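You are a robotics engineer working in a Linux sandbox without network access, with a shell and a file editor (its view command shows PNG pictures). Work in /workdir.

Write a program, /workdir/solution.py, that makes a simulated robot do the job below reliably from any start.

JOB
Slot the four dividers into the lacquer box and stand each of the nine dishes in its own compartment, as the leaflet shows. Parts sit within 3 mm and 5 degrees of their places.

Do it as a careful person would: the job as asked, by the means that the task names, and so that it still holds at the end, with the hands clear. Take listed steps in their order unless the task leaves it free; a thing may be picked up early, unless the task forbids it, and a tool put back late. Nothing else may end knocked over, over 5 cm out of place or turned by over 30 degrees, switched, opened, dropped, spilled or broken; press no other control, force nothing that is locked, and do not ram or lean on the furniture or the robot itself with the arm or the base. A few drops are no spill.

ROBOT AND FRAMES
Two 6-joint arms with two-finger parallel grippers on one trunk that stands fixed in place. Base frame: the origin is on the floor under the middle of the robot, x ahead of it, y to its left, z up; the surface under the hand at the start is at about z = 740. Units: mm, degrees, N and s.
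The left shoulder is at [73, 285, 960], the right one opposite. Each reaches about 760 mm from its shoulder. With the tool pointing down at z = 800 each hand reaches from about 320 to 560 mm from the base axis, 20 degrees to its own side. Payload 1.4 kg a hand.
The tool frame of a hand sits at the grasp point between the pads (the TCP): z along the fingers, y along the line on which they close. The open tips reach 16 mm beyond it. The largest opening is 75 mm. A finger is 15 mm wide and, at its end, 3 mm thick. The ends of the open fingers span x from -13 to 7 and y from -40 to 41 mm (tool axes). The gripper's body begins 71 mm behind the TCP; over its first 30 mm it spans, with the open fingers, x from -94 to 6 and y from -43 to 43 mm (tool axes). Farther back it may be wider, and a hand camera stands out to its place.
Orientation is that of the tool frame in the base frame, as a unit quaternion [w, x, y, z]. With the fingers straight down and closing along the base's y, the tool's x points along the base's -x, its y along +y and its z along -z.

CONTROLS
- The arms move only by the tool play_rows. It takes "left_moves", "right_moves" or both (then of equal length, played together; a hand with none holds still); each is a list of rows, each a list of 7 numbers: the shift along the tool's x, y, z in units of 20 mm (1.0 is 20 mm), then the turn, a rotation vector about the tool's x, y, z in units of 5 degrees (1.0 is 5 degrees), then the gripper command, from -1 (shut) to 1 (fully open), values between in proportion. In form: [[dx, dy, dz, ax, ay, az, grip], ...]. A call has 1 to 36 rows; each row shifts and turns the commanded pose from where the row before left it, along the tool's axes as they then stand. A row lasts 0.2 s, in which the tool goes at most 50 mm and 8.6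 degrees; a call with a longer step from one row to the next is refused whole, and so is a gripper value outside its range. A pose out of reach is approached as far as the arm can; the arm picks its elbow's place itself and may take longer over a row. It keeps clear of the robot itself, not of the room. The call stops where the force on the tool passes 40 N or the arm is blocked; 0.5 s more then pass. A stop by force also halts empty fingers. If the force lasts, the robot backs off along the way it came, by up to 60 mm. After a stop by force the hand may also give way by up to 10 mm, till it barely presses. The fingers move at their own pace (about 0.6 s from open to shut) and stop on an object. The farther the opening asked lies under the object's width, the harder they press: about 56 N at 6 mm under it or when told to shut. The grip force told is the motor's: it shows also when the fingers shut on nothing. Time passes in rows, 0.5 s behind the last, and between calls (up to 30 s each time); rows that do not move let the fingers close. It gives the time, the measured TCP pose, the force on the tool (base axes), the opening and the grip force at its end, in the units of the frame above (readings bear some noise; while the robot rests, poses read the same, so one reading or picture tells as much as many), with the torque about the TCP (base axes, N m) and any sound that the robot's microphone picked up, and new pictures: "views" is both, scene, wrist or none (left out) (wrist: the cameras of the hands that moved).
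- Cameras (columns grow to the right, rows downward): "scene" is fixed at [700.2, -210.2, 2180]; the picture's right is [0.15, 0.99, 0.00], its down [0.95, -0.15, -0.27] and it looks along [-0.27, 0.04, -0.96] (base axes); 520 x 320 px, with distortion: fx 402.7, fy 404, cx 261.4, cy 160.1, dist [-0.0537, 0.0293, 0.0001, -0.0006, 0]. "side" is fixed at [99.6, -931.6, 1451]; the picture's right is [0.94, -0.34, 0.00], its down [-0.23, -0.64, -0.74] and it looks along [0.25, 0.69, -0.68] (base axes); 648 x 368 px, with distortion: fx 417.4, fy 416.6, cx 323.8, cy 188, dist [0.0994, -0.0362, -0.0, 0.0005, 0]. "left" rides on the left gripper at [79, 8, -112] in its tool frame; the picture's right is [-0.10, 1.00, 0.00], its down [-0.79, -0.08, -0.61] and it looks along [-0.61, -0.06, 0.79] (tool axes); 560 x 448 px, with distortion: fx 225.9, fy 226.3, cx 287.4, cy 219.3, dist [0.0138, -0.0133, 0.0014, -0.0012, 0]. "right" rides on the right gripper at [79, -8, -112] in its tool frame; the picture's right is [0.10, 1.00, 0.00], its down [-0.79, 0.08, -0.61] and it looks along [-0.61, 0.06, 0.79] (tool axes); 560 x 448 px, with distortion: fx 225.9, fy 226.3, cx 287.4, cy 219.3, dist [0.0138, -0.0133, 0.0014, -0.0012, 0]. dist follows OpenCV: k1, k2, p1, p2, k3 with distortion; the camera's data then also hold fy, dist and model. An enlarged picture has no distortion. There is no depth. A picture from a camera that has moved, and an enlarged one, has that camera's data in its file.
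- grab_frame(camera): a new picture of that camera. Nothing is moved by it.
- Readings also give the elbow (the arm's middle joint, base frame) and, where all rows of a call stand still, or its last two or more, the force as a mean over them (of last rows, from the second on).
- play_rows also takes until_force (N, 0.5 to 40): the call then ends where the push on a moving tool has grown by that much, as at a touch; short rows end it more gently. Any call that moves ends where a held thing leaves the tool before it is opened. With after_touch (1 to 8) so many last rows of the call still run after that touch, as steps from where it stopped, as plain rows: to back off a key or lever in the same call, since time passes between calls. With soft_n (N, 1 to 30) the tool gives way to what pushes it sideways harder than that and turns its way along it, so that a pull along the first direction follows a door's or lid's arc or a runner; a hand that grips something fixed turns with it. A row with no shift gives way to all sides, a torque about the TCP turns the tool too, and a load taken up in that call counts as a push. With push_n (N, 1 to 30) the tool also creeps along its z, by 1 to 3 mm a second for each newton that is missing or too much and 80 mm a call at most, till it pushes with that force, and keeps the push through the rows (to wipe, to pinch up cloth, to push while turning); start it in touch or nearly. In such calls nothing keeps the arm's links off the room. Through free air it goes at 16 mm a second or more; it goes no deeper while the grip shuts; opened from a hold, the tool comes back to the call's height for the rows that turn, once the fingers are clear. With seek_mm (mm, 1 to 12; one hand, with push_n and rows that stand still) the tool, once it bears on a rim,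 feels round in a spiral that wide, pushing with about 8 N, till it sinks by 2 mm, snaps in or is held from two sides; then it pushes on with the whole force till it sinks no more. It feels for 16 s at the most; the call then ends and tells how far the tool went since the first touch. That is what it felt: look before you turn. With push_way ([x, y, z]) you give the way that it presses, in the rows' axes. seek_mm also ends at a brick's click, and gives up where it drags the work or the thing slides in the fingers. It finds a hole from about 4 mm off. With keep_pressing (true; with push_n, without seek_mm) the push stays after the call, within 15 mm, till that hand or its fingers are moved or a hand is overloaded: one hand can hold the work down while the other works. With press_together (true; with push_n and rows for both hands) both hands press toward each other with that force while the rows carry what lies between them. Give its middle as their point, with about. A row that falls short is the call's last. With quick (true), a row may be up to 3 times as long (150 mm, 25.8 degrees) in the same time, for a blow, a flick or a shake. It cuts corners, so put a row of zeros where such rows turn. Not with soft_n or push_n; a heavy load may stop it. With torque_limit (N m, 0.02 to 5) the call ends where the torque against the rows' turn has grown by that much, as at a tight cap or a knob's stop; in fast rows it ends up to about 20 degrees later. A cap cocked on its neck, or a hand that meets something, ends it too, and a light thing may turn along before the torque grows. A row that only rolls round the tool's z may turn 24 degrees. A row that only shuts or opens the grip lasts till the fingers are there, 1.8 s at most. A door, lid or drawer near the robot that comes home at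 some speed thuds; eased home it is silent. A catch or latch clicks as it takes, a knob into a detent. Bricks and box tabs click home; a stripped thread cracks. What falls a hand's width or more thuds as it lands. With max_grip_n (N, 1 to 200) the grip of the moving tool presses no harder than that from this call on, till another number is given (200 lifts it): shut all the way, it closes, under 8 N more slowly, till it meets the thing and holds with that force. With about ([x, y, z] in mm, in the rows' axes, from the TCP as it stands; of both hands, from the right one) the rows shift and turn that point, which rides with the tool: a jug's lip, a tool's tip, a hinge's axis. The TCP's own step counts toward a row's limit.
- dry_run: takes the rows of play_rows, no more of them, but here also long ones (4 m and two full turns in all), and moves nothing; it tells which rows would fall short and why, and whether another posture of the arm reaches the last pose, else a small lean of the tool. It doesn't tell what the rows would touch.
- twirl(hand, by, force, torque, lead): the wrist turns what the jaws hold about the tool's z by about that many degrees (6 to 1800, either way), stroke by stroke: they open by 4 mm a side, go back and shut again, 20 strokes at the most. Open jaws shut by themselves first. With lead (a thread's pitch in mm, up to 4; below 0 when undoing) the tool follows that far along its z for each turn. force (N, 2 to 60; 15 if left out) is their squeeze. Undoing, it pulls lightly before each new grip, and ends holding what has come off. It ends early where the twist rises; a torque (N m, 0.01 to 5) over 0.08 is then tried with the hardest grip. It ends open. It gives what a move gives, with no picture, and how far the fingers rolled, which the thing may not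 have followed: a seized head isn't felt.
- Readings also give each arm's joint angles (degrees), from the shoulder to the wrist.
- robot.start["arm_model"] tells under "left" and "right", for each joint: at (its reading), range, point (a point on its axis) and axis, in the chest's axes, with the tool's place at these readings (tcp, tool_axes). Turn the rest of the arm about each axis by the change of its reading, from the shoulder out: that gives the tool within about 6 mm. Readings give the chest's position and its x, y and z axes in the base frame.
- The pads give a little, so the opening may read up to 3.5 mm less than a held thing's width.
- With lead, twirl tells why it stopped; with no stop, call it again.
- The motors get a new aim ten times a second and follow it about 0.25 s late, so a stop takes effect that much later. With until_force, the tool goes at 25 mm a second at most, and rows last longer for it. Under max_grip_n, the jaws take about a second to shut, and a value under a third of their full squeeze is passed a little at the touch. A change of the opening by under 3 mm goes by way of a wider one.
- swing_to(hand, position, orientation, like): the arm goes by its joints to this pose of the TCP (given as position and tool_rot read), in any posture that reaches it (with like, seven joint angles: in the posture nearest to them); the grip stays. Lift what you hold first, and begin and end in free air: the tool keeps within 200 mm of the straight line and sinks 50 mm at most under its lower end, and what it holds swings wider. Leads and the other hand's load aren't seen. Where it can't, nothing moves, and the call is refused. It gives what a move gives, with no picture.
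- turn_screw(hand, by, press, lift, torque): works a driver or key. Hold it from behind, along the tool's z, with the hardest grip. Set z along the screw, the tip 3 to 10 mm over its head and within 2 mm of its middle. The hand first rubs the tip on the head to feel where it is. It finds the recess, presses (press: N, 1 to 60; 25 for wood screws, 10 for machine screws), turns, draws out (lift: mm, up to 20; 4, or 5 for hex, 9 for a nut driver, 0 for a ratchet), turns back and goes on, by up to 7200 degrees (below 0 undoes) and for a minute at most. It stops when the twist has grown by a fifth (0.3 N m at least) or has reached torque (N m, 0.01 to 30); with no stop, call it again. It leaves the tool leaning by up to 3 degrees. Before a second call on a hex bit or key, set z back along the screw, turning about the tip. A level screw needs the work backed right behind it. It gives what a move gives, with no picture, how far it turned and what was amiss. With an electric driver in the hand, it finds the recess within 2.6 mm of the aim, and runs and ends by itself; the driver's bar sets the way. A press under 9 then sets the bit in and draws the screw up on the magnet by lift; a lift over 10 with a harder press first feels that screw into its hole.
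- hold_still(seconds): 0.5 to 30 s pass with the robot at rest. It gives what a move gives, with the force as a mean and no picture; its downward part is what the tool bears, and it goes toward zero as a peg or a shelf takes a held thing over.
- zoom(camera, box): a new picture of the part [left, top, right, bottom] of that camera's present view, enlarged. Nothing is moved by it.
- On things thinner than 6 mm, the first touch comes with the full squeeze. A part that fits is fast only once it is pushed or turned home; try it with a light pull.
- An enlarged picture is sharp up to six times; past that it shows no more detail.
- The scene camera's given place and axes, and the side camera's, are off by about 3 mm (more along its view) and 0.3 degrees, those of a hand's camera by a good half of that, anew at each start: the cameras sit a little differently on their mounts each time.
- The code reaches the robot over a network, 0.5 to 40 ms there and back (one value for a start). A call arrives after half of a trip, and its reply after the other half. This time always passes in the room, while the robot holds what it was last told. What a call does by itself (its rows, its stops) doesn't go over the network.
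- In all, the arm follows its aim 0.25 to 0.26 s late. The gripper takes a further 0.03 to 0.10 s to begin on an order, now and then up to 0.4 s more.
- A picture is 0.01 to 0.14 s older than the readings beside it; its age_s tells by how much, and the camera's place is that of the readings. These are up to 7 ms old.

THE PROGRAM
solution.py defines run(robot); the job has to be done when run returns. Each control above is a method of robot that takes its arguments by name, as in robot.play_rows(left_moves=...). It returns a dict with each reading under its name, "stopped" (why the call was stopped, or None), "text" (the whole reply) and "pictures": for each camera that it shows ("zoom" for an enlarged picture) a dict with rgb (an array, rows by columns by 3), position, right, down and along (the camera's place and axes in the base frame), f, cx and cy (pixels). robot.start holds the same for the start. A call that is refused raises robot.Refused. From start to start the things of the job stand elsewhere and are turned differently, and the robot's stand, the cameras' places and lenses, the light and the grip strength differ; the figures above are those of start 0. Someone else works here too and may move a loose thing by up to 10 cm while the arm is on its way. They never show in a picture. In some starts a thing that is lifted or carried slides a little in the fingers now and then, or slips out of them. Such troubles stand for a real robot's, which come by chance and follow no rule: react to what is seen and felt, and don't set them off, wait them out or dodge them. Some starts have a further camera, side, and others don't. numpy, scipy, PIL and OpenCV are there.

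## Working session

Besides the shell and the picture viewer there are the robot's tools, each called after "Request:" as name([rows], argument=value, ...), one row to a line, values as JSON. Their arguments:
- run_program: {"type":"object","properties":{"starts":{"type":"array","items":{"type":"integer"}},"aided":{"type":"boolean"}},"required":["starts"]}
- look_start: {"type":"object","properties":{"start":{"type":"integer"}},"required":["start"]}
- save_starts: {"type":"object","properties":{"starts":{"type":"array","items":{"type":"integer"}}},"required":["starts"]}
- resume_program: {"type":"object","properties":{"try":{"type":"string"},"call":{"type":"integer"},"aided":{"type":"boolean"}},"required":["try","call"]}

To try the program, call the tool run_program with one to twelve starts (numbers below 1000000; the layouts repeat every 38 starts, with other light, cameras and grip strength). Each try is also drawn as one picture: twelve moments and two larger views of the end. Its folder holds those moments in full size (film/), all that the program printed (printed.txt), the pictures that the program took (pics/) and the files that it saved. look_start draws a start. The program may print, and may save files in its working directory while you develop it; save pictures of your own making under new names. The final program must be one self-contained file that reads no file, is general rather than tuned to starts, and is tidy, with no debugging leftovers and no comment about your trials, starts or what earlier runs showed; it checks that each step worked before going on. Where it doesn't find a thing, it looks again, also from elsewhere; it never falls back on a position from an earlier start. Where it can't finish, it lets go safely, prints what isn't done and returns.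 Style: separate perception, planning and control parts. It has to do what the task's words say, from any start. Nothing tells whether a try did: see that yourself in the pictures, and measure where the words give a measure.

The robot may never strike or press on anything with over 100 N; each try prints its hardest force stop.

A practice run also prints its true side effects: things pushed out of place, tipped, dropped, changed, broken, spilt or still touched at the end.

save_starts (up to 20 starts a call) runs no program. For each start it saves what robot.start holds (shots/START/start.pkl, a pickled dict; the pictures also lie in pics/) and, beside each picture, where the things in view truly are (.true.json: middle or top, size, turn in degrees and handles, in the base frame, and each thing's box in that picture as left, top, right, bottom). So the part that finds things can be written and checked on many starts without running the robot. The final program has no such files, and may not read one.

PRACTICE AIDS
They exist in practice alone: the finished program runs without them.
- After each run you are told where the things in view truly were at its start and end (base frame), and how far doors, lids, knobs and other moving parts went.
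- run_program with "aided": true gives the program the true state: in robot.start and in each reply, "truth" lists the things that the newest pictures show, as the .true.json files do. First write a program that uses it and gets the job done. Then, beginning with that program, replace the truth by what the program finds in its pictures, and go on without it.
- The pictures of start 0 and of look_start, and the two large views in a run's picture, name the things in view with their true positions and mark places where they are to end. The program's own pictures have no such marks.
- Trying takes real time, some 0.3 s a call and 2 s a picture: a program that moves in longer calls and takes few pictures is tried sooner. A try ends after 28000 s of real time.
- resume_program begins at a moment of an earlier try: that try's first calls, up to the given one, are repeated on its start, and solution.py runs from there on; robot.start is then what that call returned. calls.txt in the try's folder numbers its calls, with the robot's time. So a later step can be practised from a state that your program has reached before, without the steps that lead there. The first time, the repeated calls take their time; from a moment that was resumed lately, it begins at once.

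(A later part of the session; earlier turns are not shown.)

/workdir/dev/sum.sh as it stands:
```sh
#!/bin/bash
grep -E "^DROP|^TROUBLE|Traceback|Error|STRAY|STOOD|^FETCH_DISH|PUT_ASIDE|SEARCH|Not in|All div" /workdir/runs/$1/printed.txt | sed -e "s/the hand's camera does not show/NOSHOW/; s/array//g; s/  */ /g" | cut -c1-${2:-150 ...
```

```bash
cd /workdir; cat src/p5_arm.py; cat dev/trace.py
```

```text
# ======================================================================================================
# Control: one arm
# ======================================================================================================

class Trouble(Exception):
    """A step did not work out."""


def enlarged(robot, camera, corner, size):
    return View(robot.zoom(camera=camera, box=[int(edge) for edge in (*corner, *(corner + size))])["pictures"]["zoom"])


class ArmModel:
    """Where the tool truly is at given joint readings: joint offsets, and small shifts of root and tool."""

    DOUBT = np.array([2.0] * 6 + [10.0] * 3 + [1.5] * 3 + [0.3] * 3)
    NOISE = np.array([1.0] * 3 + [0.25] * 3)

    def __init__(self, side):
        self.side = side
        self.setbacks = []      # postures in which the present step went wrong; the next try takes others
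        self.forget()

    def forget(self):
        self.errors, self.sightings = np.zeros(len(self.DOUBT)), []
        self.base = np.eye(4)       # where the robot stands by this arm's readings, in the fixed camera's terms

    def tool(self, joints, errors=None):
        errors = self.errors if errors is None else errors
        return pose(errors[6:9]) @ forward(self.side, joints + errors[:6]) @ nudge(errors[9:])

    def joints(self, tool):
        return inverse(self.side, pose(-self.errors[6:9]) @ tool @ inv(nudge(self.errors[9:]))) - self.errors[:6]

    @property
    def least_elbow(self):
        """The more the hand's pitch differs from its reading, the sooner a straighter elbow gains no more reach."""
        return min(25 + 3 * abs(self.errors[1:4].sum()), 44)

    def reaches(self, tool):
        joints = self.joints(tool)
        return np.all((joints > JOINT_MIN) & (joints < JOINT_MAX + 1)) and joints[2] > self.least_elbow - 4

    def stretched(self, tool, farther):
        """The pose, moved along the pads: outward by up to so much, or a little inward if the arm is too short."""
        along = unit(np.cross(tool[:3, 1], Z))
        outward = along * np.sign(along @ (tool[:3, 3] - ARM_ROOT[self.side]))
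        tools = pose(np.outer(np.arange(farther, -5, -0.5), outward)) @ tool
        return tools[np.argmax(self.joints(tools)[:, 2] > self.least_elbow)]

    def learn(self, joints, tool):
        def misfit(errors):
            return np.concatenate([twist(self.tool(at, errors), seen) / self.NOISE for at, seen in self.sightings]
                                  + [errors / self.DOUBT])

        self.sightings.append((joints, tool))
        self.errors = least_squares(misfit, self.errors, loss="soft_l1", f_scale=2.0, max_nfev=8).x
        self.base = pose(np.mean([(seen - forward(self.side, at))[:3, 3] for at, seen in self.sightings], 0) * [1, 1, 0])


class Arm:
    """Moves one arm by its joints, leaning on each by its friction, and takes its hand's pictures."""

    FRICTION = np.array([0.39, 0.57, 0.48, 0.44, 0.53, 0.44])    # how far a moving joint trails its command,
    REACH_FRICTION = np.array([0, 0.85, 0, 0, 0, 0]) / 1000      # and how much farther for each mm of reach
    SCATTER = np.array([0.05, 0.13, 0.28, 0.12, 0.09, 0.09])     # how far it may still land from its aim
    STIFFNESS = np.array([1400.0] * 3 + [175.0] * 3)             # N mm for each degree
    JOINT_SETS = np.array(list(itertools.product((False, True), repeat=6))[1:])

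    def __init__(self, robot, side):
        self.robot, self.side, self.model = robot, side, ArmModel(side)
        self.opening, self.mount = FULL_OPENING, None
        self.weight, self.droop = 0.0, np.zeros(6)
        self._read(robot.start)
        self.command = forward(side, self.joints)

    def _read(self, reply):
        """Keep a reply's readings. The joints are sharpened with the pose that is read beside them."""
        sign = -1 if self.side == "left" else 1
        told = np.delete(reply[f"{self.side}_joint angles"], 2)
        joints = (told - [0, 0, 0, 0, 90, 0]) * [sign, 1, 1, 1, -sign, -sign]
        rotation = Rotation.from_quat(np.roll(reply[f"{self.side}_tool_rot"], -1)).as_matrix()
        weights = 0.04 / np.array([0.2] * 3 + [0.08] * 3)
        jacobian = joint_jacobian(lambda at: forward(self.side, at), joints) * weights[:, None]
        misfit = twist(forward(self.side, joints), pose(reply[f"{self.side}_position"], rotation)) * weights
        self.joints = joints + np.linalg.solve(jacobian.T @ jacobian + np.eye(6), jacobian.T @ misfit)
        self.width, self.force = reply[f"{self.side}_gripper_width"], np.array(reply[f"{self.side}_wrist_force"])

    @property
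    def tool(self):
        return self.model.tool(self.joints)

    def take_stock(self):
        """Swing up a little in free air. This fixes the commanded pose, from which all rows count."""
        joints = np.clip(self.joints - [0, 2, 0, -2, 0, 0], JOINT_MIN + [1, 1, 12, 1, 1, 1], JOINT_MAX - 2)
        goal = forward(self.side, joints)
        self._read(self.robot.swing_to(hand=self.side, position=goal[:3, 3].tolist(),
                                       orientation=np.roll(Rotation.from_matrix(goal[:3, :3]).as_quat(), 1).tolist()))
        self.command = goal

    def _rows_to(self, joints):
        goal = forward(self.side, np.clip(joints, JOINT_MIN + [1, 1, 4, 0.3, 1, 0.3], JOINT_MAX - 0.3))
        step = inv(self.command) @ goal
        count = int(max(np.linalg.norm(step[:3, 3]) / 48, np.linalg.norm(turn_of(step)) / 8.2)) + 1
        spin, grip = turn_of(step) / count, float(np.clip(2 * self.opening / FULL_OPENING - 1, -1, 1))
        self.command = goal
        return [(turn(-spin * k) @ step[:3, 3] / count / 20).tolist() + (spin / 5).tolist() + [grip]
                for k in range(count)]

    def _play(self, rows, **options):
        for first in range(0, len(rows), 36):
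            reply = self.robot.play_rows(**{f"{self.side}_moves": rows[first:first + 36]}, **options)
            self._read(reply)
            short = [text for name, text in reply.items() if name.startswith(f"{self.side} hand out of reach")]
            if reply["stopped"] or short:
                self.command = forward(self.side, self.joints)
                raise Trouble(f"the {self.side} arm was stopped: {reply['stopped'] or short[0]}")

    def _order(self, joints, leaning=0.0):
        """The command under which the joints come to this posture, leaning this way on their friction."""
        place = partial(forward, self.side)
        reach = np.hypot(*(place(joints)[:3, 3] - ARM_ROOT[self.side])[:2])
        bearing = self.weight * np.degrees(joint_jacobian(place, joints)[2]) / self.STIFFNESS
        return joints + self.droop + bearing + leaning * (self.FRICTION + reach * self.REACH_FRICTION)

    def follow(self, path):
        """Pass through postures, one a row, then wait and take the lean off the joints so that they stay."""
        rows, aim, leaning = [], self.joints, np.zeros(6)
        for joints in path:
            leaning, aim = np.clip(leaning + (joints - aim) / 0.03, -1, 1), joints
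            rows += self._rows_to(self._order(aim, leaning))
        self._play(rows + [row for share in (1, 1, 0) for row in self._rows_to(self._order(aim, share * leaning))])

    def sweep(self, path):
        """Follow a path through free air. What each joint then falls short of its aim tells of its droop."""
        moving = np.abs(path[-1] - self.joints) > 1
        self.follow(path)
        self.droop += 0.15 * np.clip(path[-1] - self.joints, -0.7, 0.7) * moving

    def miss(self, goal, focus):
        """How far a frame that rides on the tool is from where the goal would put it, in that frame's axes."""
        return twist(np.eye(4), inv(goal @ focus) @ self.tool @ focus)

    def posture(self, goal, focus, slack, joint_sets=JOINT_SETS):
        """Joints that bring the focus to the goal. Rough joints stay still where smoother ones can make up for them."""
        if not self.model.reaches(goal):
            raise Trouble(f"the {self.side} arm cannot reach there")
        ideal, undo = self.model.joints(goal), inv(goal @ focus)
        jacobian = joint_jacobian(lambda at: undo @ self.model.tool(at) @ focus, ideal) / np.array(slack)[:, None]
        choices = []
        for moving in joint_sets:
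            off = np.where(moving, 0, self.joints - ideal)
            off[moving] = np.linalg.lstsq(jacobian[:, moving], -jacobian @ off, rcond=None)[0]
            left = np.abs(jacobian @ off)
            choices.append(((left.max() > 0.7, left @ left + ((jacobian * self.SCATTER * moving) ** 2).sum()), off))
        return ideal + min(choices, key=lambda choice: choice[0])[1]

    def step(self, goal, focus=np.eye(4), slack=(1, 1, 1, 0.5, 0.5, 0.5), pace=0.5):
        self.follow(glide(self.model, self.joints, self.posture(goal, focus, slack), pace=pace))

    def feel_along(self, goals, focus, slack):
        """Pass through nearby poses in touch with something. The elbow, the roughest joint, takes no part."""
        self.follow([self.posture(goal, focus, slack, [np.arange(6) != 2]) for goal in goals])

    def settle(self, goal, focus, slack, tries=5):
        """Step toward the goal until the readings put the focus within its slack."""
        for _ in range(tries):
            if np.all(np.abs(self.miss(goal, focus)) <= slack):
                break
            self.step(goal, focus, slack)

    def align(self, sight, focus, slack, looks=3):
        """Settle on the goal that sight() gives from a new picture, until a picture shows the focus there."""
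        for _ in range(looks):
            goal = sight()
            if np.all(np.abs(self.miss(goal, focus)) <= slack):
                break
            self.settle(goal, focus, 0.75 * np.array(slack), tries=4)
        return goal

    def grip(self, opening, **limit):
        self.opening = opening
        self._play([row for _ in range(3) for row in self._rows_to(self._order(self.joints))], **limit)

    def look(self):
        """A picture from the hand's camera, placed by the arm's model, with the gripper blanked out."""
        view = View(self.robot.grab_frame(camera=self.side)["pictures"][self.side])
        if self.mount is None:
            fit = fit_shape(view, partial(finger_outline, opening=self.opening), self.tool, (2, 2, 2, 0.2, 0.2, 0.2), view.pose)
            if not fit.holds(0.7):
                raise Trouble(f"the {self.side} hand's camera does not show the fingers")
            self.mount = inv(fit.pose) @ view.pose
        view.pose = self.tool @ self.mount
        view.hidden = view.covered([apply(self.model.base, PLATE_HULL), *gripper_solids(self.tool, self.width + 1)], 2)
        return view

    def look_closer(self, view, points):
        """The part of a view from the present posture that shows these points, enlarged."""
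        pixels = view.project(points)
        size = view.size * np.clip(((np.ptp(pixels, axis=0) + 12) / view.size).max(), 1 / 6, 1)
        close = enlarged(self.robot, self.side, np.clip((pixels.max(0) + pixels.min(0) - size) / 2, 0, view.size - size), size)
        close.pose = view.pose @ inv(view.given) @ close.given
        close.hidden = close.covered(gripper_solids(self.tool, self.width + 1), 6)
        return close
import pickle, sys, traceback
wrap=lambda a,p=360.:(a+p/2)%p-p/2
np.set_printoptions(precision=2,suppress=True,linewidth=200)
LOG=[]; STATE={'truth':[],'calls':0}
def packed(v):
    r,d,a,p=v.pose[:3].T
    return dict(png=cv2.imencode('.jpg',v.rgb.clip(0,255).astype(np.uint8)[...,::-1],[cv2.IMWRITE_JPEG_QUALITY,98,cv2.IMWRITE_JPEG_SAMPLING_FACTOR,cv2.IMWRITE_JPEG_SAMPLING_FACTOR_444])[1],position=p,right=r,down=d,along=a,f=v.focal[0],fy=v.focal[1],cx=v.centre[0],cy=v.centre[1],dist=v.distortion)
class Spy:
    def __init__(s,r): s.r=r; s.start=r.start; s.Refused=r.Refused
    def __getattr__(s,n):
        def f(**k):
            STATE['calls']+=1
            r=getattr(s.r,n)(**k)
            if n in('grab_frame','zoom'): STATE['truth']=r.get('truth',[])
            odd={a:b for a,b in r.items() if 'sound' in a or 'hear' in a or 'micro' in a}
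            if odd or r.get('stopped'): print('   !!',STATE['calls'],odd,r.get('stopped'))
            return r
        return f
def wrapm(cls,name,before=None,after=None):
    g=getattr(cls,name,None)
    if g is None: return
    def f(self,*a,**k):
        if before: before(self,*a,**k)
        r=g(self,*a,**k)
        if after: after(self,r,*a,**k)
        return r
    setattr(cls,name,f)
def _view(self,v,*a,**k):
    J=STATE['job']; A=self if isinstance(self,Arm) else J.arm; v.index=len(LOG)
    LOG.append(dict(view=packed(v),wrist=isinstance(self,Arm),side=A.side,tool=A.tool,joints=A.joints,width=A.width,truth=STATE['truth'],held=J.load and J.load.pose,fits=[],call=STATE['calls'],filled=list(J.layout.filled),dishes=dict(J.layout.dishes),box=J.layout.box,racked=list(J.layout.racked),leaflet=J.layout.leaflet,errors={s:m.errors for s,m in J.models.items()}))
wrapm(Arm,'look',after=_view); wrapm(Arm,'look_closer',after=_view); wrapm(Job,'table_view',after=_view); wrapm(Job,'box_view',after=_view)
_fit=fit_shape
def fit_shape(view,outline,guess,doubt,pivot=None,hidden=None):
    f=_fit(view,outline,guess,doubt,pivot,hidden); n=getattr(outline,'func',outline).__name__; kw=getattr(outline,'keywords',{})
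    if hasattr(view,'index'):
        e=LOG[view.index]; e['fits'].append(dict(name=n,kw=pickle.loads(pickle.dumps(kw)),guess=guess,doubt=doubt,pivot=pivot,pose=f.pose,share=f.share,hidden=cv2.imencode('.png',view.hidden if hidden is None else hidden)[1] if e['wrist'] else None))
        P=guess if pivot is None else pivot
        if e['wrist']: print('   #%d c%d %s %.2f/%d'%(view.index,e['call'],n[:-8],f.share,f.count),twist(np.eye(4),inv(P)@f.pose@inv(guess)@P))
    return f
_stray=fit_stray_dish
def fit_stray_dish(view,name,point,floor):
    i=view.index; del view.index; r=_stray(view,name,point,floor); view.index=i
    T={t['name']:t for t in STATE['truth']}.get(name+' dish',{})
    print(' STRAY #%d'%i,name,point,None if r is None else (apply(r,20*Z),round(tilt_of(r)),r[:3,2]),T.get('centre'),T.get('tilt'))
    if r is not None: LOG[i]['fits'].append(dict(name='dish_outline',kw={},pose=r,share=1))
    return r
def _st0(self,*a,**k): STATE['q']=self.joints
def _st1(self,r,goal,focus=np.eye(4),*a,**k): print('      step',self.joints-STATE['q'],'miss',self.miss(goal,focus),'F',self.force.round())
wrapm(Arm,'step',_st0,_st1)
wrapm(Arm,'grip',after=lambda s,r,o,*a,**k:print('   grip',o,'->',s.width))
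wrapm(Job,'calibrate',after=lambda s,r:[print('CAL',m.side,len(m.sightings),m.errors) for m in s.models.values()])
wrapm(Arm,'feel_along',_st0,lambda s,r,goals,focus,*a:_st1(s,r,goals[-1],focus))
def _mv(m): return m and 'spin %d '%tilt_of(m.pick.spin)+'%s lean %d cost %.1f firm %d yaw %d at %s via %s'%(m.side,round(np.degrees(np.arcsin(m.grasp.tool[0,2]))),m.cost,m.grasp.firm,yaw_of(m.pick.spin),apply(m.grasp.tool,8*Z),None if m.stopover is None else m.stopover[:3,3])
def wrapf(name,after):
    g=globals()[name]
    def f(*a,**k):
        r=g(*a,**k); after(r,*a,**k); return r
    globals()[name]=f
wrapf('plan_bar',lambda r,*a:print(' PLAN',_mv(r))); wrapf('plan_dish',lambda r,*a:print(' PLAN',_mv(r))); wrapf('plan_rake',lambda r,*a:print(' PLAN rake',_mv(r),r and (r.stroke[[0,-1],:3,3].ravel(),round(yaw_of(r.stroke[0])),round(tilt_of(r.stroke[0])))))
wrapm(Job,'put_aside',before=lambda s:print('PUT_ASIDE'))
for _n in ('rake_dish','fetch_bar','fetch_dish','deliver_bar','deliver_dish','inspect_bar','search_dish','search_bar','examine'):
    wrapm(Job,_n,before=lambda s,k,*a,_n=_n:print(_n.upper(),k,'c%d'%STATE['calls']))
wrapm(Job,'insert_bar',after=lambda s,r,*a:print(' INSERTED',r))
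def _off(L,n): o=inv(L.box@CELLS[n])@L.dishes[n]; return '%s %s %.1f'%(n,o[:3,3],tilt_of(o))
def _true(n):
    T={t['name']:t for t in STATE['truth']}
    if n+' dish' not in T or 'lacquer box' not in T: return ''
    b=T['lacquer box']; return 'true %s'%(apply(inv(level_pose(b['centre'],wrap(b['yaw'],90))@CELLS[n]),T[n+' dish']['centre'])[:2])
wrapm(Job,'deliver_dish',after=lambda s,r,n:print(' STOOD',_off(s.layout,n),_true(n)))
wrapm(Job,'survey',after=lambda s,r:print('SURVEY #%d c%d box'%(len(LOG)-1,STATE['calls']),s.layout.box[:2,3],'%.1f'%yaw_of(s.layout.box),'bars',len(s.layout.racked),'+',len(s.layout.filled),'dishes',len(s.layout.dishes),'placed',len(s.layout.placed),'leaflet',s.layout.leaflet is not None,*['|'+n[:4]+str((inv(s.layout.box@CELLS[n])@d)[:2,3].round(1)) for n,d in s.layout.dishes.items() if s.layout.in_box(d[:3,3])]))
def _save(s,*a):
    import copy
    STATE.setdefault('saves',{})[STATE['calls']]=copy.deepcopy(dict(layout=vars(s.layout),side=s.arm.side,arms={k:dict({a:b for a,b in vars(A).items() if a not in('robot','model')},model=vars(A.model)) for k,A in s.arms.items()}))
wrapm(Job,'rake_dish',before=_save); wrapm(Job,'fetch_bar',before=_save); wrapm(Job,'fetch_dish',before=_save)
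wrapm(Job,'__init__',before=lambda s,*a:STATE.update(job=s))
wrapm(Trouble,'__init__',before=lambda s,*a:print('TROUBLE c%d'%STATE['calls'],a[0][:100],STATE['job'].arm.tool[:3,3].round(),STATE['job'].arm.width))
_run=run
def run(robot):
    try: _run(Spy(robot))
    except Exception: traceback.print_exc(file=sys.stdout)
    pickle.dump(LOG,open('log.pkl','wb'))
    pickle.dump(STATE.get('saves'),open('saves.pkl','wb'))
    print(' '*3000)
```

Request:
run_program(starts=[72,120], aided=true)

```text
start 72: the program ran to its end; ended at 1253 s after 687 calls; force stops 0; side effects: none; picture: runs/042_start72/film.png
truly, at the start (base frame, mm): lacquer box middle [506.0, -43.0, 755.0], turned 97.0 degrees; plain divider middle [515.0, 260.0, 755.0], turned 0.0 degrees; black divider middle [515.0, 310.0, 755.0], turned 0.0 degrees; plain divider middle [515.0, 160.0, 755.0], turned 0.0 degrees; black divider middle [515.0, 210.0, 755.0], turned 0.0 degrees; black bean dish middle [501.0, -520.0, 760.0], turned 141.0 degrees; egg roll dish middle [615.0, -296.0, 764.0], turned -40.0 degrees; kelp roll dish middle [520.0, -376.0, 764.0], turned 115.0 degrees; fish cake dish middle [753.0, -517.0, 760.0], turned -84.0 degrees; prawn dish middle [330.0, -236.0, 762.0], turned -156.0 degrees; chestnut dish middle [716.0, -403.0, 760.0], turned 166.0 degrees; lotus root dish middle [362.0, -489.0, 760.0], turned 17.0 degrees; salmon roe dish middle [515.0, -243.0, 764.0], turned 169.0 degrees; carrot dish middle [330.0, -367.0, 762.0], turned 117.0 degrees; divider tray middle [515.0, 235.0, 746.0], turned -90.0 degrees; serving tray middle [515.0, -325.0, 746.0], turned -90.0 degrees
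truly, at the end (base frame, mm): lacquer box middle [506.0, -42.0, 755.0], turned 97.0 degrees; plain divider middle [545.0, -38.0, 758.0], turned -83.0 degrees; black divider middle [511.0, -82.0, 758.0], turned 7.0 degrees; plain divider middle [467.0, -47.0, 758.0], turned -83.0 degrees; black divider middle [501.0, -3.0, 758.0], turned 7.0 degrees; black bean dish middle [576.0, 46.0, 767.0], turned -149.0 degrees; egg roll dish middle [584.0, -32.0, 767.0], turned 30.0 degrees; kelp roll dish middle [594.0, -112.0, 767.0], turned 166.0 degrees; fish cake dish middle [496.0, 37.0, 767.0], turned -18.0 degrees; prawn dish middle [507.0, -43.0, 767.0], turned -115.0 degrees; chestnut dish middle [515.0, -122.0, 767.0], turned -142.0 degrees; lotus root dish middle [418.0, 25.0, 767.0], turned 96.0 degrees; salmon roe dish middle [428.0, -52.0, 767.0], turned -151.0 degrees; carrot dish middle [436.0, -131.0, 767.0], turned -175.0 degrees

start 120: the program ran to its end; ended at 910 s after 504 calls; force stops 0; side effects: none; picture: runs/042_start120/film.png
truly, at the start (base frame, mm): lacquer box middle [415.0, -40.0, 755.0], turned -94.0 degrees; plain divider middle [465.0, 268.0, 755.0], turned 2.0 degrees; black divider middle [463.0, 318.0, 755.0], turned 2.0 degrees; plain divider middle [469.0, 168.0, 755.0], turned 2.0 degrees; black divider middle [467.0, 218.0, 755.0], turned 2.0 degrees; black bean dish middle [370.0, -228.0, 764.0], turned -57.0 degrees; egg roll dish middle [522.0, -230.0, 764.0], turned 175.0 degrees; kelp roll dish middle [466.0, -554.0, 760.0], turned -168.0 degrees; fish cake dish middle [390.0, -520.0, 760.0], turned -80.0 degrees; prawn dish middle [562.0, -348.0, 764.0], turned 174.0 degrees; chestnut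 dish middle [448.0, -333.0, 764.0], turned -20.0 degrees; lotus root dish middle [661.0, -533.0, 760.0], turned 26.0 degrees; salmon roe dish middle [366.0, -332.0, 764.0], turned 49.0 degrees; carrot dish middle [779.0, -320.0, 760.0], turned -56.0 degrees; divider tray middle [466.0, 243.0, 746.0], turned -88.0 degrees; serving tray middle [465.0, -325.0, 746.0], turned -90.0 degrees
truly, at the end (base frame, mm): lacquer box middle [483.0, -27.0, 755.0], turned -95.0 degrees; plain divider middle [523.0, -30.0, 758.0], turned -95.0 degrees; black divider middle [480.0, -67.0, 758.0], turned -5.0 degrees; plain divider middle [444.0, -24.0, 758.0], turned -95.0 degrees; black divider middle [486.0, 12.0, 758.0], turned -5.0 degrees; black bean dish middle [570.0, 46.0, 767.0], turned -47.0 degrees; egg roll dish middle [562.0, -34.0, 767.0], turned -156.0 degrees; kelp roll dish middle [556.0, -112.0, 767.0], turned -96.0 degrees; fish cake dish middle [491.0, 51.0, 767.0], turned -10.0 degrees; prawn dish middle [483.0, -27.0, 767.0], turned -135.0 degrees; chestnut dish middle [476.0, -106.0, 767.0], turned 19.0 degrees; lotus root dish middle [411.0, 58.0, 767.0], turned 86.0 degrees; salmon roe dish middle [405.0, -20.0, 767.0], turned 99.0 degrees; carrot dish middle [398.0, -100.0, 767.0], turned -31.0 degrees; divider tray middle [466.0, 243.0, 746.0], turned -88.0 degrees
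```

```bash
cd /workdir; dev/sum.sh 042_start72 170 | head -120
```

```text
PUT_ASIDE
TROUBLE c257 there is no place within reach for the black divider [410. -8. 803.] 4.0
PUT_ASIDE
TROUBLE c305 there is no place within reach for the black divider [408. -9. 803.] 4.0
PUT_ASIDE
TROUBLE c334 there is no place within reach for the black divider [408. -8. 803.] 4.0
PUT_ASIDE
TROUBLE c348 there is no place within reach for the black divider [ -29. -695. 1043.] 4.0
SEARCH_DISH fish cake c398
 STRAY #112 fish cake [ 736.33 -457.97 768. ] (([ 734.23, -462.6 , 762.03]), 0, ([ 0., -0., 1.])) [740.0, -462.0, 760.0] 0
FETCH_DISH black bean c412
 STOOD black bean [2.41 1.26 0.09] 0.3 true [2.32 0.68]
FETCH_DISH black bean c430
 STOOD black bean [ 0.64 -0.01 0.07] 0.2 true [ 1.2 -0.19]
FETCH_DISH egg roll c452
TROUBLE c456 NOSHOW the egg roll dish where it was [ 604. -294. 823.] 63.2
SEARCH_DISH egg roll c469
 STRAY #129 egg roll [ 540.16 -308.6 768. ] (([ 540.72, -310.46, 762.18]), 0, ([-0., 0., 1.])) [544.0, -311.0, 764.0] 0
FETCH_DISH egg roll c481
 STOOD egg roll [-0.14 0.38 0.12] 0.3 true [-0.36 0.42]
FETCH_DISH kelp roll c502
 STOOD kelp roll [ 0.04 -0.5 0.1 ] 0.3 true [-0.19 -1.2 ]
FETCH_DISH fish cake c522
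FETCH_DISH fish cake c524
FETCH_DISH fish cake c526
 STOOD fish cake [ 77.61 -449. -5.82] 3.1 true [ 75.72 -446.97]
FETCH_DISH fish cake c544
 STOOD fish cake [-0.59 0.88 0.04] 0.2 true [-0.3 0.63]
FETCH_DISH prawn c564
 STOOD prawn [ 0.25 -0.44 0.03] 0.0 true [ 0.87 -1.11]
FETCH_DISH chestnut c588
 STOOD chestnut [-0.86 -1.62 -0.01] 0.2 true [-0.82 -1.5 ]
FETCH_DISH lotus root c615
 STOOD lotus root [-0.31 -1.52 0.04] 0.2 true [-0.18 -1.77]
FETCH_DISH salmon roe c635
 STOOD salmon roe [0.18 0.21 0.05] 0.2 true [ 0.36 -0.42]
FETCH_DISH carrot c654
 STOOD carrot [-0.85 -0.35 0.05] 0.2 true [-1.32 -0.81]
All dividers and dishes are in their places.
```

```bash
cd /workdir; dev/sum.sh 042_start120 170 | head -90
```

```text
TROUBLE c25 NOSHOW the box where it was [410. -40. 832.] 74.9
TROUBLE c29 NOSHOW the box where it was [362. -13. 825.] 74.9
TROUBLE c31 NOSHOW the box where it was [422. -91. 825.] 74.9
FETCH_DISH carrot c235
FETCH_DISH carrot c240
 STOOD carrot [ 293.38 -198.47 -9.89] 2.6 true [ 294.9 -197.23]
FETCH_DISH black bean c273
 STOOD black bean [0.45 0.78 0.07] 0.2 true [1.31 1.3 ]
FETCH_DISH egg roll c295
 STOOD egg roll [1.41 1.92 0.08] 0.2 true [2.13 2.08]
FETCH_DISH egg roll c316
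 STOOD egg roll [2.05 1.25 0.09] 0.3 true [2.21 1.08]
FETCH_DISH egg roll c335
 STOOD egg roll [-0.21 -0.49 0.09] 0.3 true [ 0.31 -0.09]
FETCH_DISH kelp roll c353
 STOOD kelp roll [0.72 0.11 0.08] 0.1 true [1.13 0.69]
FETCH_DISH fish cake c374
 STOOD fish cake [ 0.43 -0.16 0.04] 0.2 true [ 1.17 -0.6 ]
FETCH_DISH prawn c398
 STOOD prawn [-0.38 -0.03 0.03] 0.1 true [ 0. -0.]
FETCH_DISH chestnut c417
 STOOD chestnut [-0.46 -0.13 0.03] 0.2 true [-0.09 -0.31]
FETCH_DISH lotus root c436
 STOOD lotus root [-0.34 -0.3 0.06] 0.4 true [-0.13 -0.6 ]
FETCH_DISH salmon roe c456
 STOOD salmon roe [0.47 0.37 0.05] 0.1 true [0.69 0.18]
FETCH_DISH carrot c473
 STOOD carrot [-0.33 -1.28 -0.02] 0.2 true [ 0.69 -1.13]
All dividers and dishes are in their places.
```

```bash
cd /workdir; grep -n "RAKE_DISH\|PLAN rake" runs/042_start72/printed.txt runs/042_start120/printed.txt; L=$(grep -n "PLAN rake" runs/042_start72/printed.txt | head -1 | cut -d: -f1); sed -n "$((L-2)),$((L+130))p" runs/042_start72/printed.txt | tr -s ' ' | cut -c1-170
```

```text
runs/042_start72/printed.txt:192: PLAN rake spin 0 right lean 50 cost 15.4 firm 1 yaw 0 at [-78.   0.  17.] via None (array([ 667.18, -574.96,  760.2 ,  650.78, -502.8 ,  760.2 ]), 13, 3)
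runs/042_start72/printed.txt:193:RAKE_DISH fish cake c194
 PLAN None
 PLAN None
 PLAN rake spin 0 right lean 50 cost 15.4 firm 1 yaw 0 at [-78. 0. 17.] via None (array([ 667.18, -574.96, 760.2 , 650.78, -502.8 , 760.2 ]), 13, 3)
RAKE_DISH fish cake c194
 #60 c199 box 0.85/622 [-0.35 2.03 -0.99 0.12 0.07 0.35]
 step [ 0.46 5.41 -0.13 -5.01 -0.37 -0.6 ] miss [-0.39 -0.74 -2.81 -0.83 0.7 0.03] F [-2. -1. -2.]
 step [-0.03 4.08 -0.09 -4.08 -0.02 -0.19] miss [ 1.03 0.18 -2.66 -0.65 0.63 -0.13] F [ 1. 0. -2.]
 step [ 0.07 -0.49 -0.03 0.47 -0.17 -0.01] miss [ 1.11 0.43 0.54 -0.71 0.5 -0.18] F [-1. -1. 0.]
 #61 c203 box 0.67/490 [ 1.34 -0.42 1.18 -0.04 -0.16 0.07]
 #61 c203 box 0.66/488 [ 0.55 -1.09 0.78 0.52 0.15 0.08]
 step [-0.03 -0.06 1.33 -2.08 0.21 -0.01] miss [-0.4 0.05 0.63 -0.14 0.13 -0.06] F [ 0. -1. -0.]
 #62 c205 box 0.68/488 [-0.74 0.2 1.11 0.08 -0.07 0.03]
 #62 c205 box 0.68/488 [-1.6 -0.94 0.94 0.56 0.21 -0.02]
 grip 0 -> 4.0
 step [-0.14 -2.34 -0.05 2.42 0.03 -0.01] miss [ 0.32 -1.3 -0.66 0.01 0.03 -0.13] F [-2. -2. 1.]
 step [ 0.04 -6.93 -1.74 8.37 0.07 0.09] miss [-1.6 1.05 -0.27 -0.21 0.06 0.03] F [ 0. 1. -1.]
 step [ -0.02 3.11 7.5 -11.2 -0.32 -0.51] miss [ 0.4 -1.32 -0.59 -0.05 0.08 -0.21] F [-1. -1. -1.]
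 step [-1.45 3.12 -5.78 4.11 1.53 1.68] miss [ 1.9 -0.33 1.1 0.08 0.15 -0.05] F [0. 0. 0.]
 step [-0.01 -5.74 -3.75 9.37 0.28 -0.26] miss [ 0.65 0.15 0.89 -0.1 -0.09 0.15] F [ 1. -1. -0.]
DELIVER_BAR black c214
 #64 c218 bar 1.00/21 [ 0.67 0.22 0.04 0.2 0.57 -0.05]
 #64 c218 bar 0.95/22 [ 1.37 0.29 -0.22 0.11 0.6 -0.06]
 #64 c218 bar 1.00/19 [-2.21 -0.01 -0.71 -0.04 -3.7 0. ]
 #64 c218 bar 0.88/24 [ 2.52 0.4 0.66 0.2 4.54 -0.06]
 #63 c217 box 0.86/603 [ 0.13 2.54 -1.22 0.07 0.11 0.31]
 step [ 1.39 4.02 3.46 -10.23 -2.59 0.4 ] miss [-0.02 -0.48 -3.48 -0.3 0.31 0.08] F [ 1. 2. -1.]
 step [-0.07 -0.54 -0.01 0.2 0.01 -0.31] miss [ 1.27 0.21 0.14 0.16 0.04 -0.19] F [ 0. 0. -1.]
 #65 c221 box 0.82/588 [ 0.98 -0.22 0.19 0.1 0.02 0.09]
 #65 c221 box 0.81/586 [-0.16 -1.14 0.69 0.44 0.22 0.05]
 step [ 0.16 0.93 0.07 -0.31 0.01 0.1 ] miss [-0.94 -0.29 -2.52 -0.34 0.55 0.19] F [ 1. 2. -2.]
 step [ 0.1 -0.45 0.01 -0.1 -0.32 -0. ] miss [ 0.52 0.75 1.09 -0.17 -0. 0.06] F [ 0. 0. -0.]
 step [-0.06 -0.01 -0. 0.11 0.01 0. ] miss [ 0.5 0.15 0.94 -0.24 0.08 0.01] F [-0. -1. -0.]
 #66 c225 box 0.79/581 [ 0.05 -0.15 -0.14 0. -0.02 -0.01]
 #66 c225 box 0.79/580 [-1.07 -1.06 0.34 0.33 0.17 -0.06]
 step [-0.1 2.07 -0.08 -1.81 -0. -0.1 ] miss [ 1.68 -0.09 -1.76 -0.28 0.24 -0.15] F [ 0. -1. -0.]
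 step [ 0.78 -0.03 -0. 0.11 -1.69 -0.2 ] miss [ 5.9 1.06 2.73 -1.09 -0.48 -0.65] F [ 1. -0. -0.]
 #67 c228 box 0.74/568 [ 0.76 0.99 -0.56 -0.09 -0.01 -0.02]
 #67 c228 box 0.75/568 [-0.23 0.17 -0.3 0.2 0.19 -0.11]
 step [-0.47 -2.68 0.01 2.51 1.81 0.11] miss [ 1.04 1.03 0.63 -0.11 0.23 -0.03] F [-0. 1. 0.]
 INSERTED False
 #69 c232 bar 1.00/24 [ 0.22 0.18 -0.05 0.17 0.38 -0.1 ]
 #69 c232 bar 0.96/25 [ 1.74 0.39 -0.12 0.16 -0.33 -0.03]
 #69 c232 bar 1.00/23 [ 0.57 0.31 -0.6 0.02 -5.91 0. ]
 #69 c232 bar 0.85/27 [2.17 0.62 1.03 0.15 2.01 0.17]
 #68 c231 box 0.88/606 [ 0.03 1.94 -0.94 0.17 0.07 0.26]
 step [ 1.22 4.69 3.1 -10.7 -2.8 0.91] miss [-0.74 0.06 -2.43 -0.26 0.2 0.19] F [ 0. 0. -0.]
 step [-0.09 -0.17 0.01 0.01 0. 0. ] miss [ 0.02 -0.24 -1.29 -0.18 0.08 0.1 ] F [ 1. 1. -0.]
 #70 c235 box 0.81/584 [ 1.11 0.24 -0.3 -0.07 0.06 0.13]
 #70 c235 box 0.81/582 [-0.02 -0.67 0.19 0.26 0.26 0.09]
 step [ 0.11 0.27 -0. -0.1 0.2 -0.29] miss [-0.05 0.72 0.44 -0.09 0.24 0.2 ] F [ 0. -0. 0.]
 step [-0.04 0. -0.01 -0.02 -0.2 0.1 ] miss [ 0.47 -0.07 0.62 -0.26 0.13 0.08] F [-0. -0. 1.]
 #71 c238 box 0.80/580 [ 0.14 0.44 -0.29 0.03 -0.03 -0.03]
 #71 c238 box 0.79/579 [-0.99 -0.47 0.2 0.34 0.16 -0.09]
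 step [ 0.03 1.9 0.01 -1.39 0.29 -0.3 ] miss [-0.32 0. -2.03 -0.14 0.68 0.15] F [ 1. 1. -1.]
 step [ 0.77 -0.27 -0.18 0.51 -2.21 -0.2 ] miss [ 6.72 0.19 4.45 -1.24 -0.27 -0.73] F [ 2. 1. -1.]
 #72 c241 box 0.73/569 [ 0.39 0.36 -0.4 -0.14 -0. 0.08]
 #72 c241 box 0.72/571 [-0.63 -0.44 -0.08 0.13 0.19 -0.01]
 step [-0.21 -2.39 -0. 2.49 1.21 0.3 ] miss [-0.01 0.2 0.56 -1.01 0.36 0.02] F [ 0. -0. 0.]
 INSERTED False
 #74 c245 bar 0.96/26 [ 0.34 0.32 -0.01 0.17 -0.39 -0.06]
 #74 c245 bar 0.93/27 [ 1.56 0.47 -0.16 0.14 -0.8 -0.03]
 #74 c245 bar 1.00/25 [ 0.32 0.4 -0.41 0.04 -6.72 0.03]
 #74 c245 bar 0.74/31 [2.51 0.87 0.42 0.12 0.1 0.3 ]
 #73 c244 box 0.88/609 [-0.18 1.72 -0.82 0.21 0.13 0.39]
 step [ 1.08 4.53 3.62 -10.58 -2.21 0.6 ] miss [ 0.5 -0.22 -3.13 -0.14 0.16 0.14] F [-0. 0. 0.]
 step [-0.08 -0.24 -0.02 0.29 -0. -0.2 ] miss [ 0.78 -0.54 -1.83 -0.01 0.19 -0.06] F [ 0. -0. -1.]
 #75 c248 box 0.81/580 [ 0.84 0.13 -0.36 0.03 -0.02 0.13]
 #75 c248 box 0.81/580 [-0.28 -0.79 0.11 0.35 0.17 0.07]
 step [ 0.38 0.71 0.02 0.09 -0.69 -0.13] miss [-1.45 -1.58 -3.36 -0.89 0.53 -0.1 ] F [0. 1. 0.]
 step [ 0.12 -0.65 0.02 -0. 0.2 0.02] miss [-0.44 0.98 1.2 -0.38 0.13 0.15] F [0. 1. 1.]
 step [-0.05 0.05 -0.04 -0.01 0.13 -0.01] miss [-0.29 1.11 0.96 -0.3 0.19 0.19] F [-0. -1. 0.]
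 step [-0.03 -0.05 0.05 -0.07 -0.02 -0. ] miss [-0.06 0.92 1.22 -0.27 0.13 0.14] F [-0. -0. -1.]
 #76 c253 box 0.80/582 [ 0.38 0.42 -0.29 -0.15 -0.03 -0.13]
 #76 c253 box 0.80/581 [-0.74 -0.48 0.19 0.17 0.17 -0.19]
 step [-0.09 1.28 -0.1 -1.52 -0.08 0.09] miss [ 3.11 1.04 4.13 -0.16 -0.14 -0.15] F [-1. -1. 1.]
 step [ 0.78 0.2 -0.3 0.52 -1.33 -0.01] miss [ 5.61 2.62 7.31 -1.15 -0.42 -0.27] F [-2. -2. 2.]
 #77 c256 box 0.79/569 [ 0.53 -0.56 0.2 0.04 0.08 -0.01]
 #77 c256 box 0.79/569 [-0.53 -1.47 0.56 0.35 0.27 -0.08]
 step [-0.83 -1.82 -0. 1.69 1.62 0. ] miss [ 1.63 1.67 0.67 -0.16 0.14 -0.06] F [-0. -0. 0.]
 INSERTED False
PUT_ASIDE
TROUBLE c257 there is no place within reach for the black divider [410. -8. 803.] 4.0
Setback: there is no place within reach for the black divider
SURVEY #78 c271 box [501.06 -39.75] 7.0 bars 0 + 3 dishes 9 placed 0 leaflet True
DELIVER_BAR black c271
 #80 c275 bar 0.96/24 [ 0.32 0.33 0.01 0.15 -0.13 -0.06]
 #80 c275 bar 1.00/24 [ 1.22 0.45 -0.06 0.09 -0.51 -0.04]
 #80 c275 bar 1.00/24 [ 0.02 0.35 -0.55 0.02 -6.04 -0. ]
 #80 c275 bar 0.92/26 [ 1.69 0.47 0.51 0.18 4.27 -0.06]
 #79 c274 box 0.85/604 [-0.13 2.25 -0.64 0.11 0.09 0.41]
 #79 c274 box 0.85/604 [-3.33 -0.11 1.1 1.15 0.6 0.37]
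 step [ 1.04 3.81 2.43 -9.18 -2. 0.2 ] miss [-0.35 1.08 -0.46 -0.11 0.32 -0.05] F [ 0. 0. -0.]
 #81 c277 box 0.82/583 [ 0.7 0.32 -0.44 0.01 -0.05 -0.01]
 #81 c277 box 0.82/583 [-0.43 -0.58 0.05 0.34 0.15 -0.05]
 step [ 0.06 0.52 -0. -0.11 -0.2 0.31] miss [-0.56 -0.63 -0.66 -0.71 0.59 0.08] F [ 0. 0. -1.]
 #82 c279 box 0.79/580 [ 0.23 0.05 -0.1 -0.02 0.04 0.02]
 #82 c279 box 0.78/579 [-0.9 -0.85 0.38 0.31 0.24 -0.03]
 step [ 0.06 1.3 -0.01 -1.6 0.18 -0.1 ] miss [ 1.14 1.39 1.61 -0.35 0.39 0.19] F [ 1. 0. -1.]
 step [ 0.93 -0.23 -0.4 1.4 -1.79 -0.39] miss [ 5.47 2.61 7.02 -1.54 0.15 -0.32] F [-1. -2. 0.]
 #83 c282 box 0.78/568 [ 0.35 -0.68 0.29 0.08 0.03 0.05]
 #83 c282 box 0.78/568 [-0.74 -1.56 0.71 0.39 0.22 -0.02]
 step [-0.83 -2.22 0.69 0.39 1.48 -0.02] miss [ 2.18 2.11 2.6 0.04 -0.06 -0.11] F [1. 0. 0.]
 INSERTED False
 #85 c286 bar 0.92/24 [ 0.03 0.4 -0.01 0.15 0. -0.05]
 #85 c286 bar 0.92/25 [ 0.86 0.5 -0.01 0.19 -0.51 -0.02]
 #85 c286 bar 1.00/24 [-1.1 0.31 -0.76 0.08 -5.07 -0.01]
 #85 c286 bar 0.70/30 [-0.25 0.5 0.14 0.25 1.39 0.09]
 #84 c285 box 0.87/611 [-0.43 1.86 -0.46 0.17 0.07 0.42]
 step [ 1.62 4.46 4.41 -12.1 -3.66 0.31] miss [-0.25 0.56 -0.62 -0.27 0.6 -0.11] F [ 1. 0. -0.]
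 step [ 0.1 0.08 -0.08 -0.08 -0.22 0.2 ] miss [-0. 0.78 -0.58 -0.49 0.44 -0.04] F [-0. -0. 0.]
 #86 c289 box 0.80/584 [ 1.53 1.14 -0.59 -0.12 0.02 -0.03]
 #86 c289 box 0.80/584 [ 0.41 0.23 -0.13 0.19 0.22 -0.09]
 step [ 0.05 -0.08 0.92 -1.5 0.68 -0.42] miss [-0.08 1.78 2.09 0.59 0.22 0.1 ] F [ 0. -0. -0.]
 step [ 0.01 0.3 -0.01 0.4 -0.39 0.22] miss [-1.62 -0.94 -0.57 -0.24 0.57 -0.01] F [ 1. -1. -1.]
 step [-0. 0.01 -0.01 -0. -0.01 0.11] miss [-1.54 -1.09 -0.56 -0.32 0.56 0.05] F [-0. 1. -1.]
 step [-0.11 -0.01 -0.01 -0.21 -0.01 0.01] miss [-0.4 -1.27 -0.12 -0.19 0.39 -0.06] F [ 0. -0. 1.]
 #87 c294 box 0.80/579 [ 0.12 -0.33 -0.48 0.04 0.05 0.07]
 #87 c294 box 0.79/579 [-1. -1.19 -0.02 0.36 0.24 0.01]
 step [ 0.08 -0.01 0. 0.4 0.01 -0.31] miss [-1.38 -0.96 -0.97 -0.23 0.64 -0.09] F [-1. -0. -0.]
 step [ 0.13 -0. -0.11 -0.01 0. 0.19] miss [-1.29 0.15 -0.4 -0.29 0.55 0.16] F [-0. -1. 0.]
 step [ 0.11 -0. -0.01 -0. -0.39 0.01] miss [-1.22 -0.06 -0.13 -0.5 0.37 0. ] F [ 0. -0. -0.]
 step [-0. -0.01 -0. 0. -0.22 0.19] miss [-0.91 -0.86 0.05 -0.77 0.27 -0.03] F [ 0. -1. 0.]
 #88 c299 box 0.79/581 [ 0.32 0.42 -0.6 -0.09 -0.06 -0.06]
 #88 c299 box 0.79/582 [-0.79 -0.47 -0.17 0.21 0.14 -0.13]
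 step [-0.11 0.01 -0.09 0.11 0.42 0. ] miss [-0.18 -0.78 -0.19 -0.57 0.54 0.04] F [-0. -0. 0.]
 step [ 0. -0.01 -0.01 -0.02 -0.01 -0.21] miss [-0.03 -0.37 -0.05 -0.38 0.5 -0.09] F [-1. -0. -0.]
 step [ 0.12 0.88 -0.08 -0.78 0.19 0.02] miss [ 0.35 1.12 4.2 -0.3 0.6 0.17] F [-2. -2. 3.]
 step [ 0.66 0.23 -0.49 0.69 -1.3 0.1 ] miss [ 3.88 2.2 7.68 -1.35 0.35 -0.01] F [-1. 1. 3.]
 #89 c304 box 0.78/573 [-0.22 -0.88 0.9 0.17 0.08 0.14]
 #89 c304 box 0.77/573 [-1.28 -1.79 1.26 0.49 0.28 0.08]
 step [-0.77 -1.78 -0.01 1.7 0.81 -0.11] miss [-0.7 -0.08 1.01 -0.79 0.57 -0.06] F [ 1. 1. -0.]
 INSERTED False
PUT_ASIDE
```

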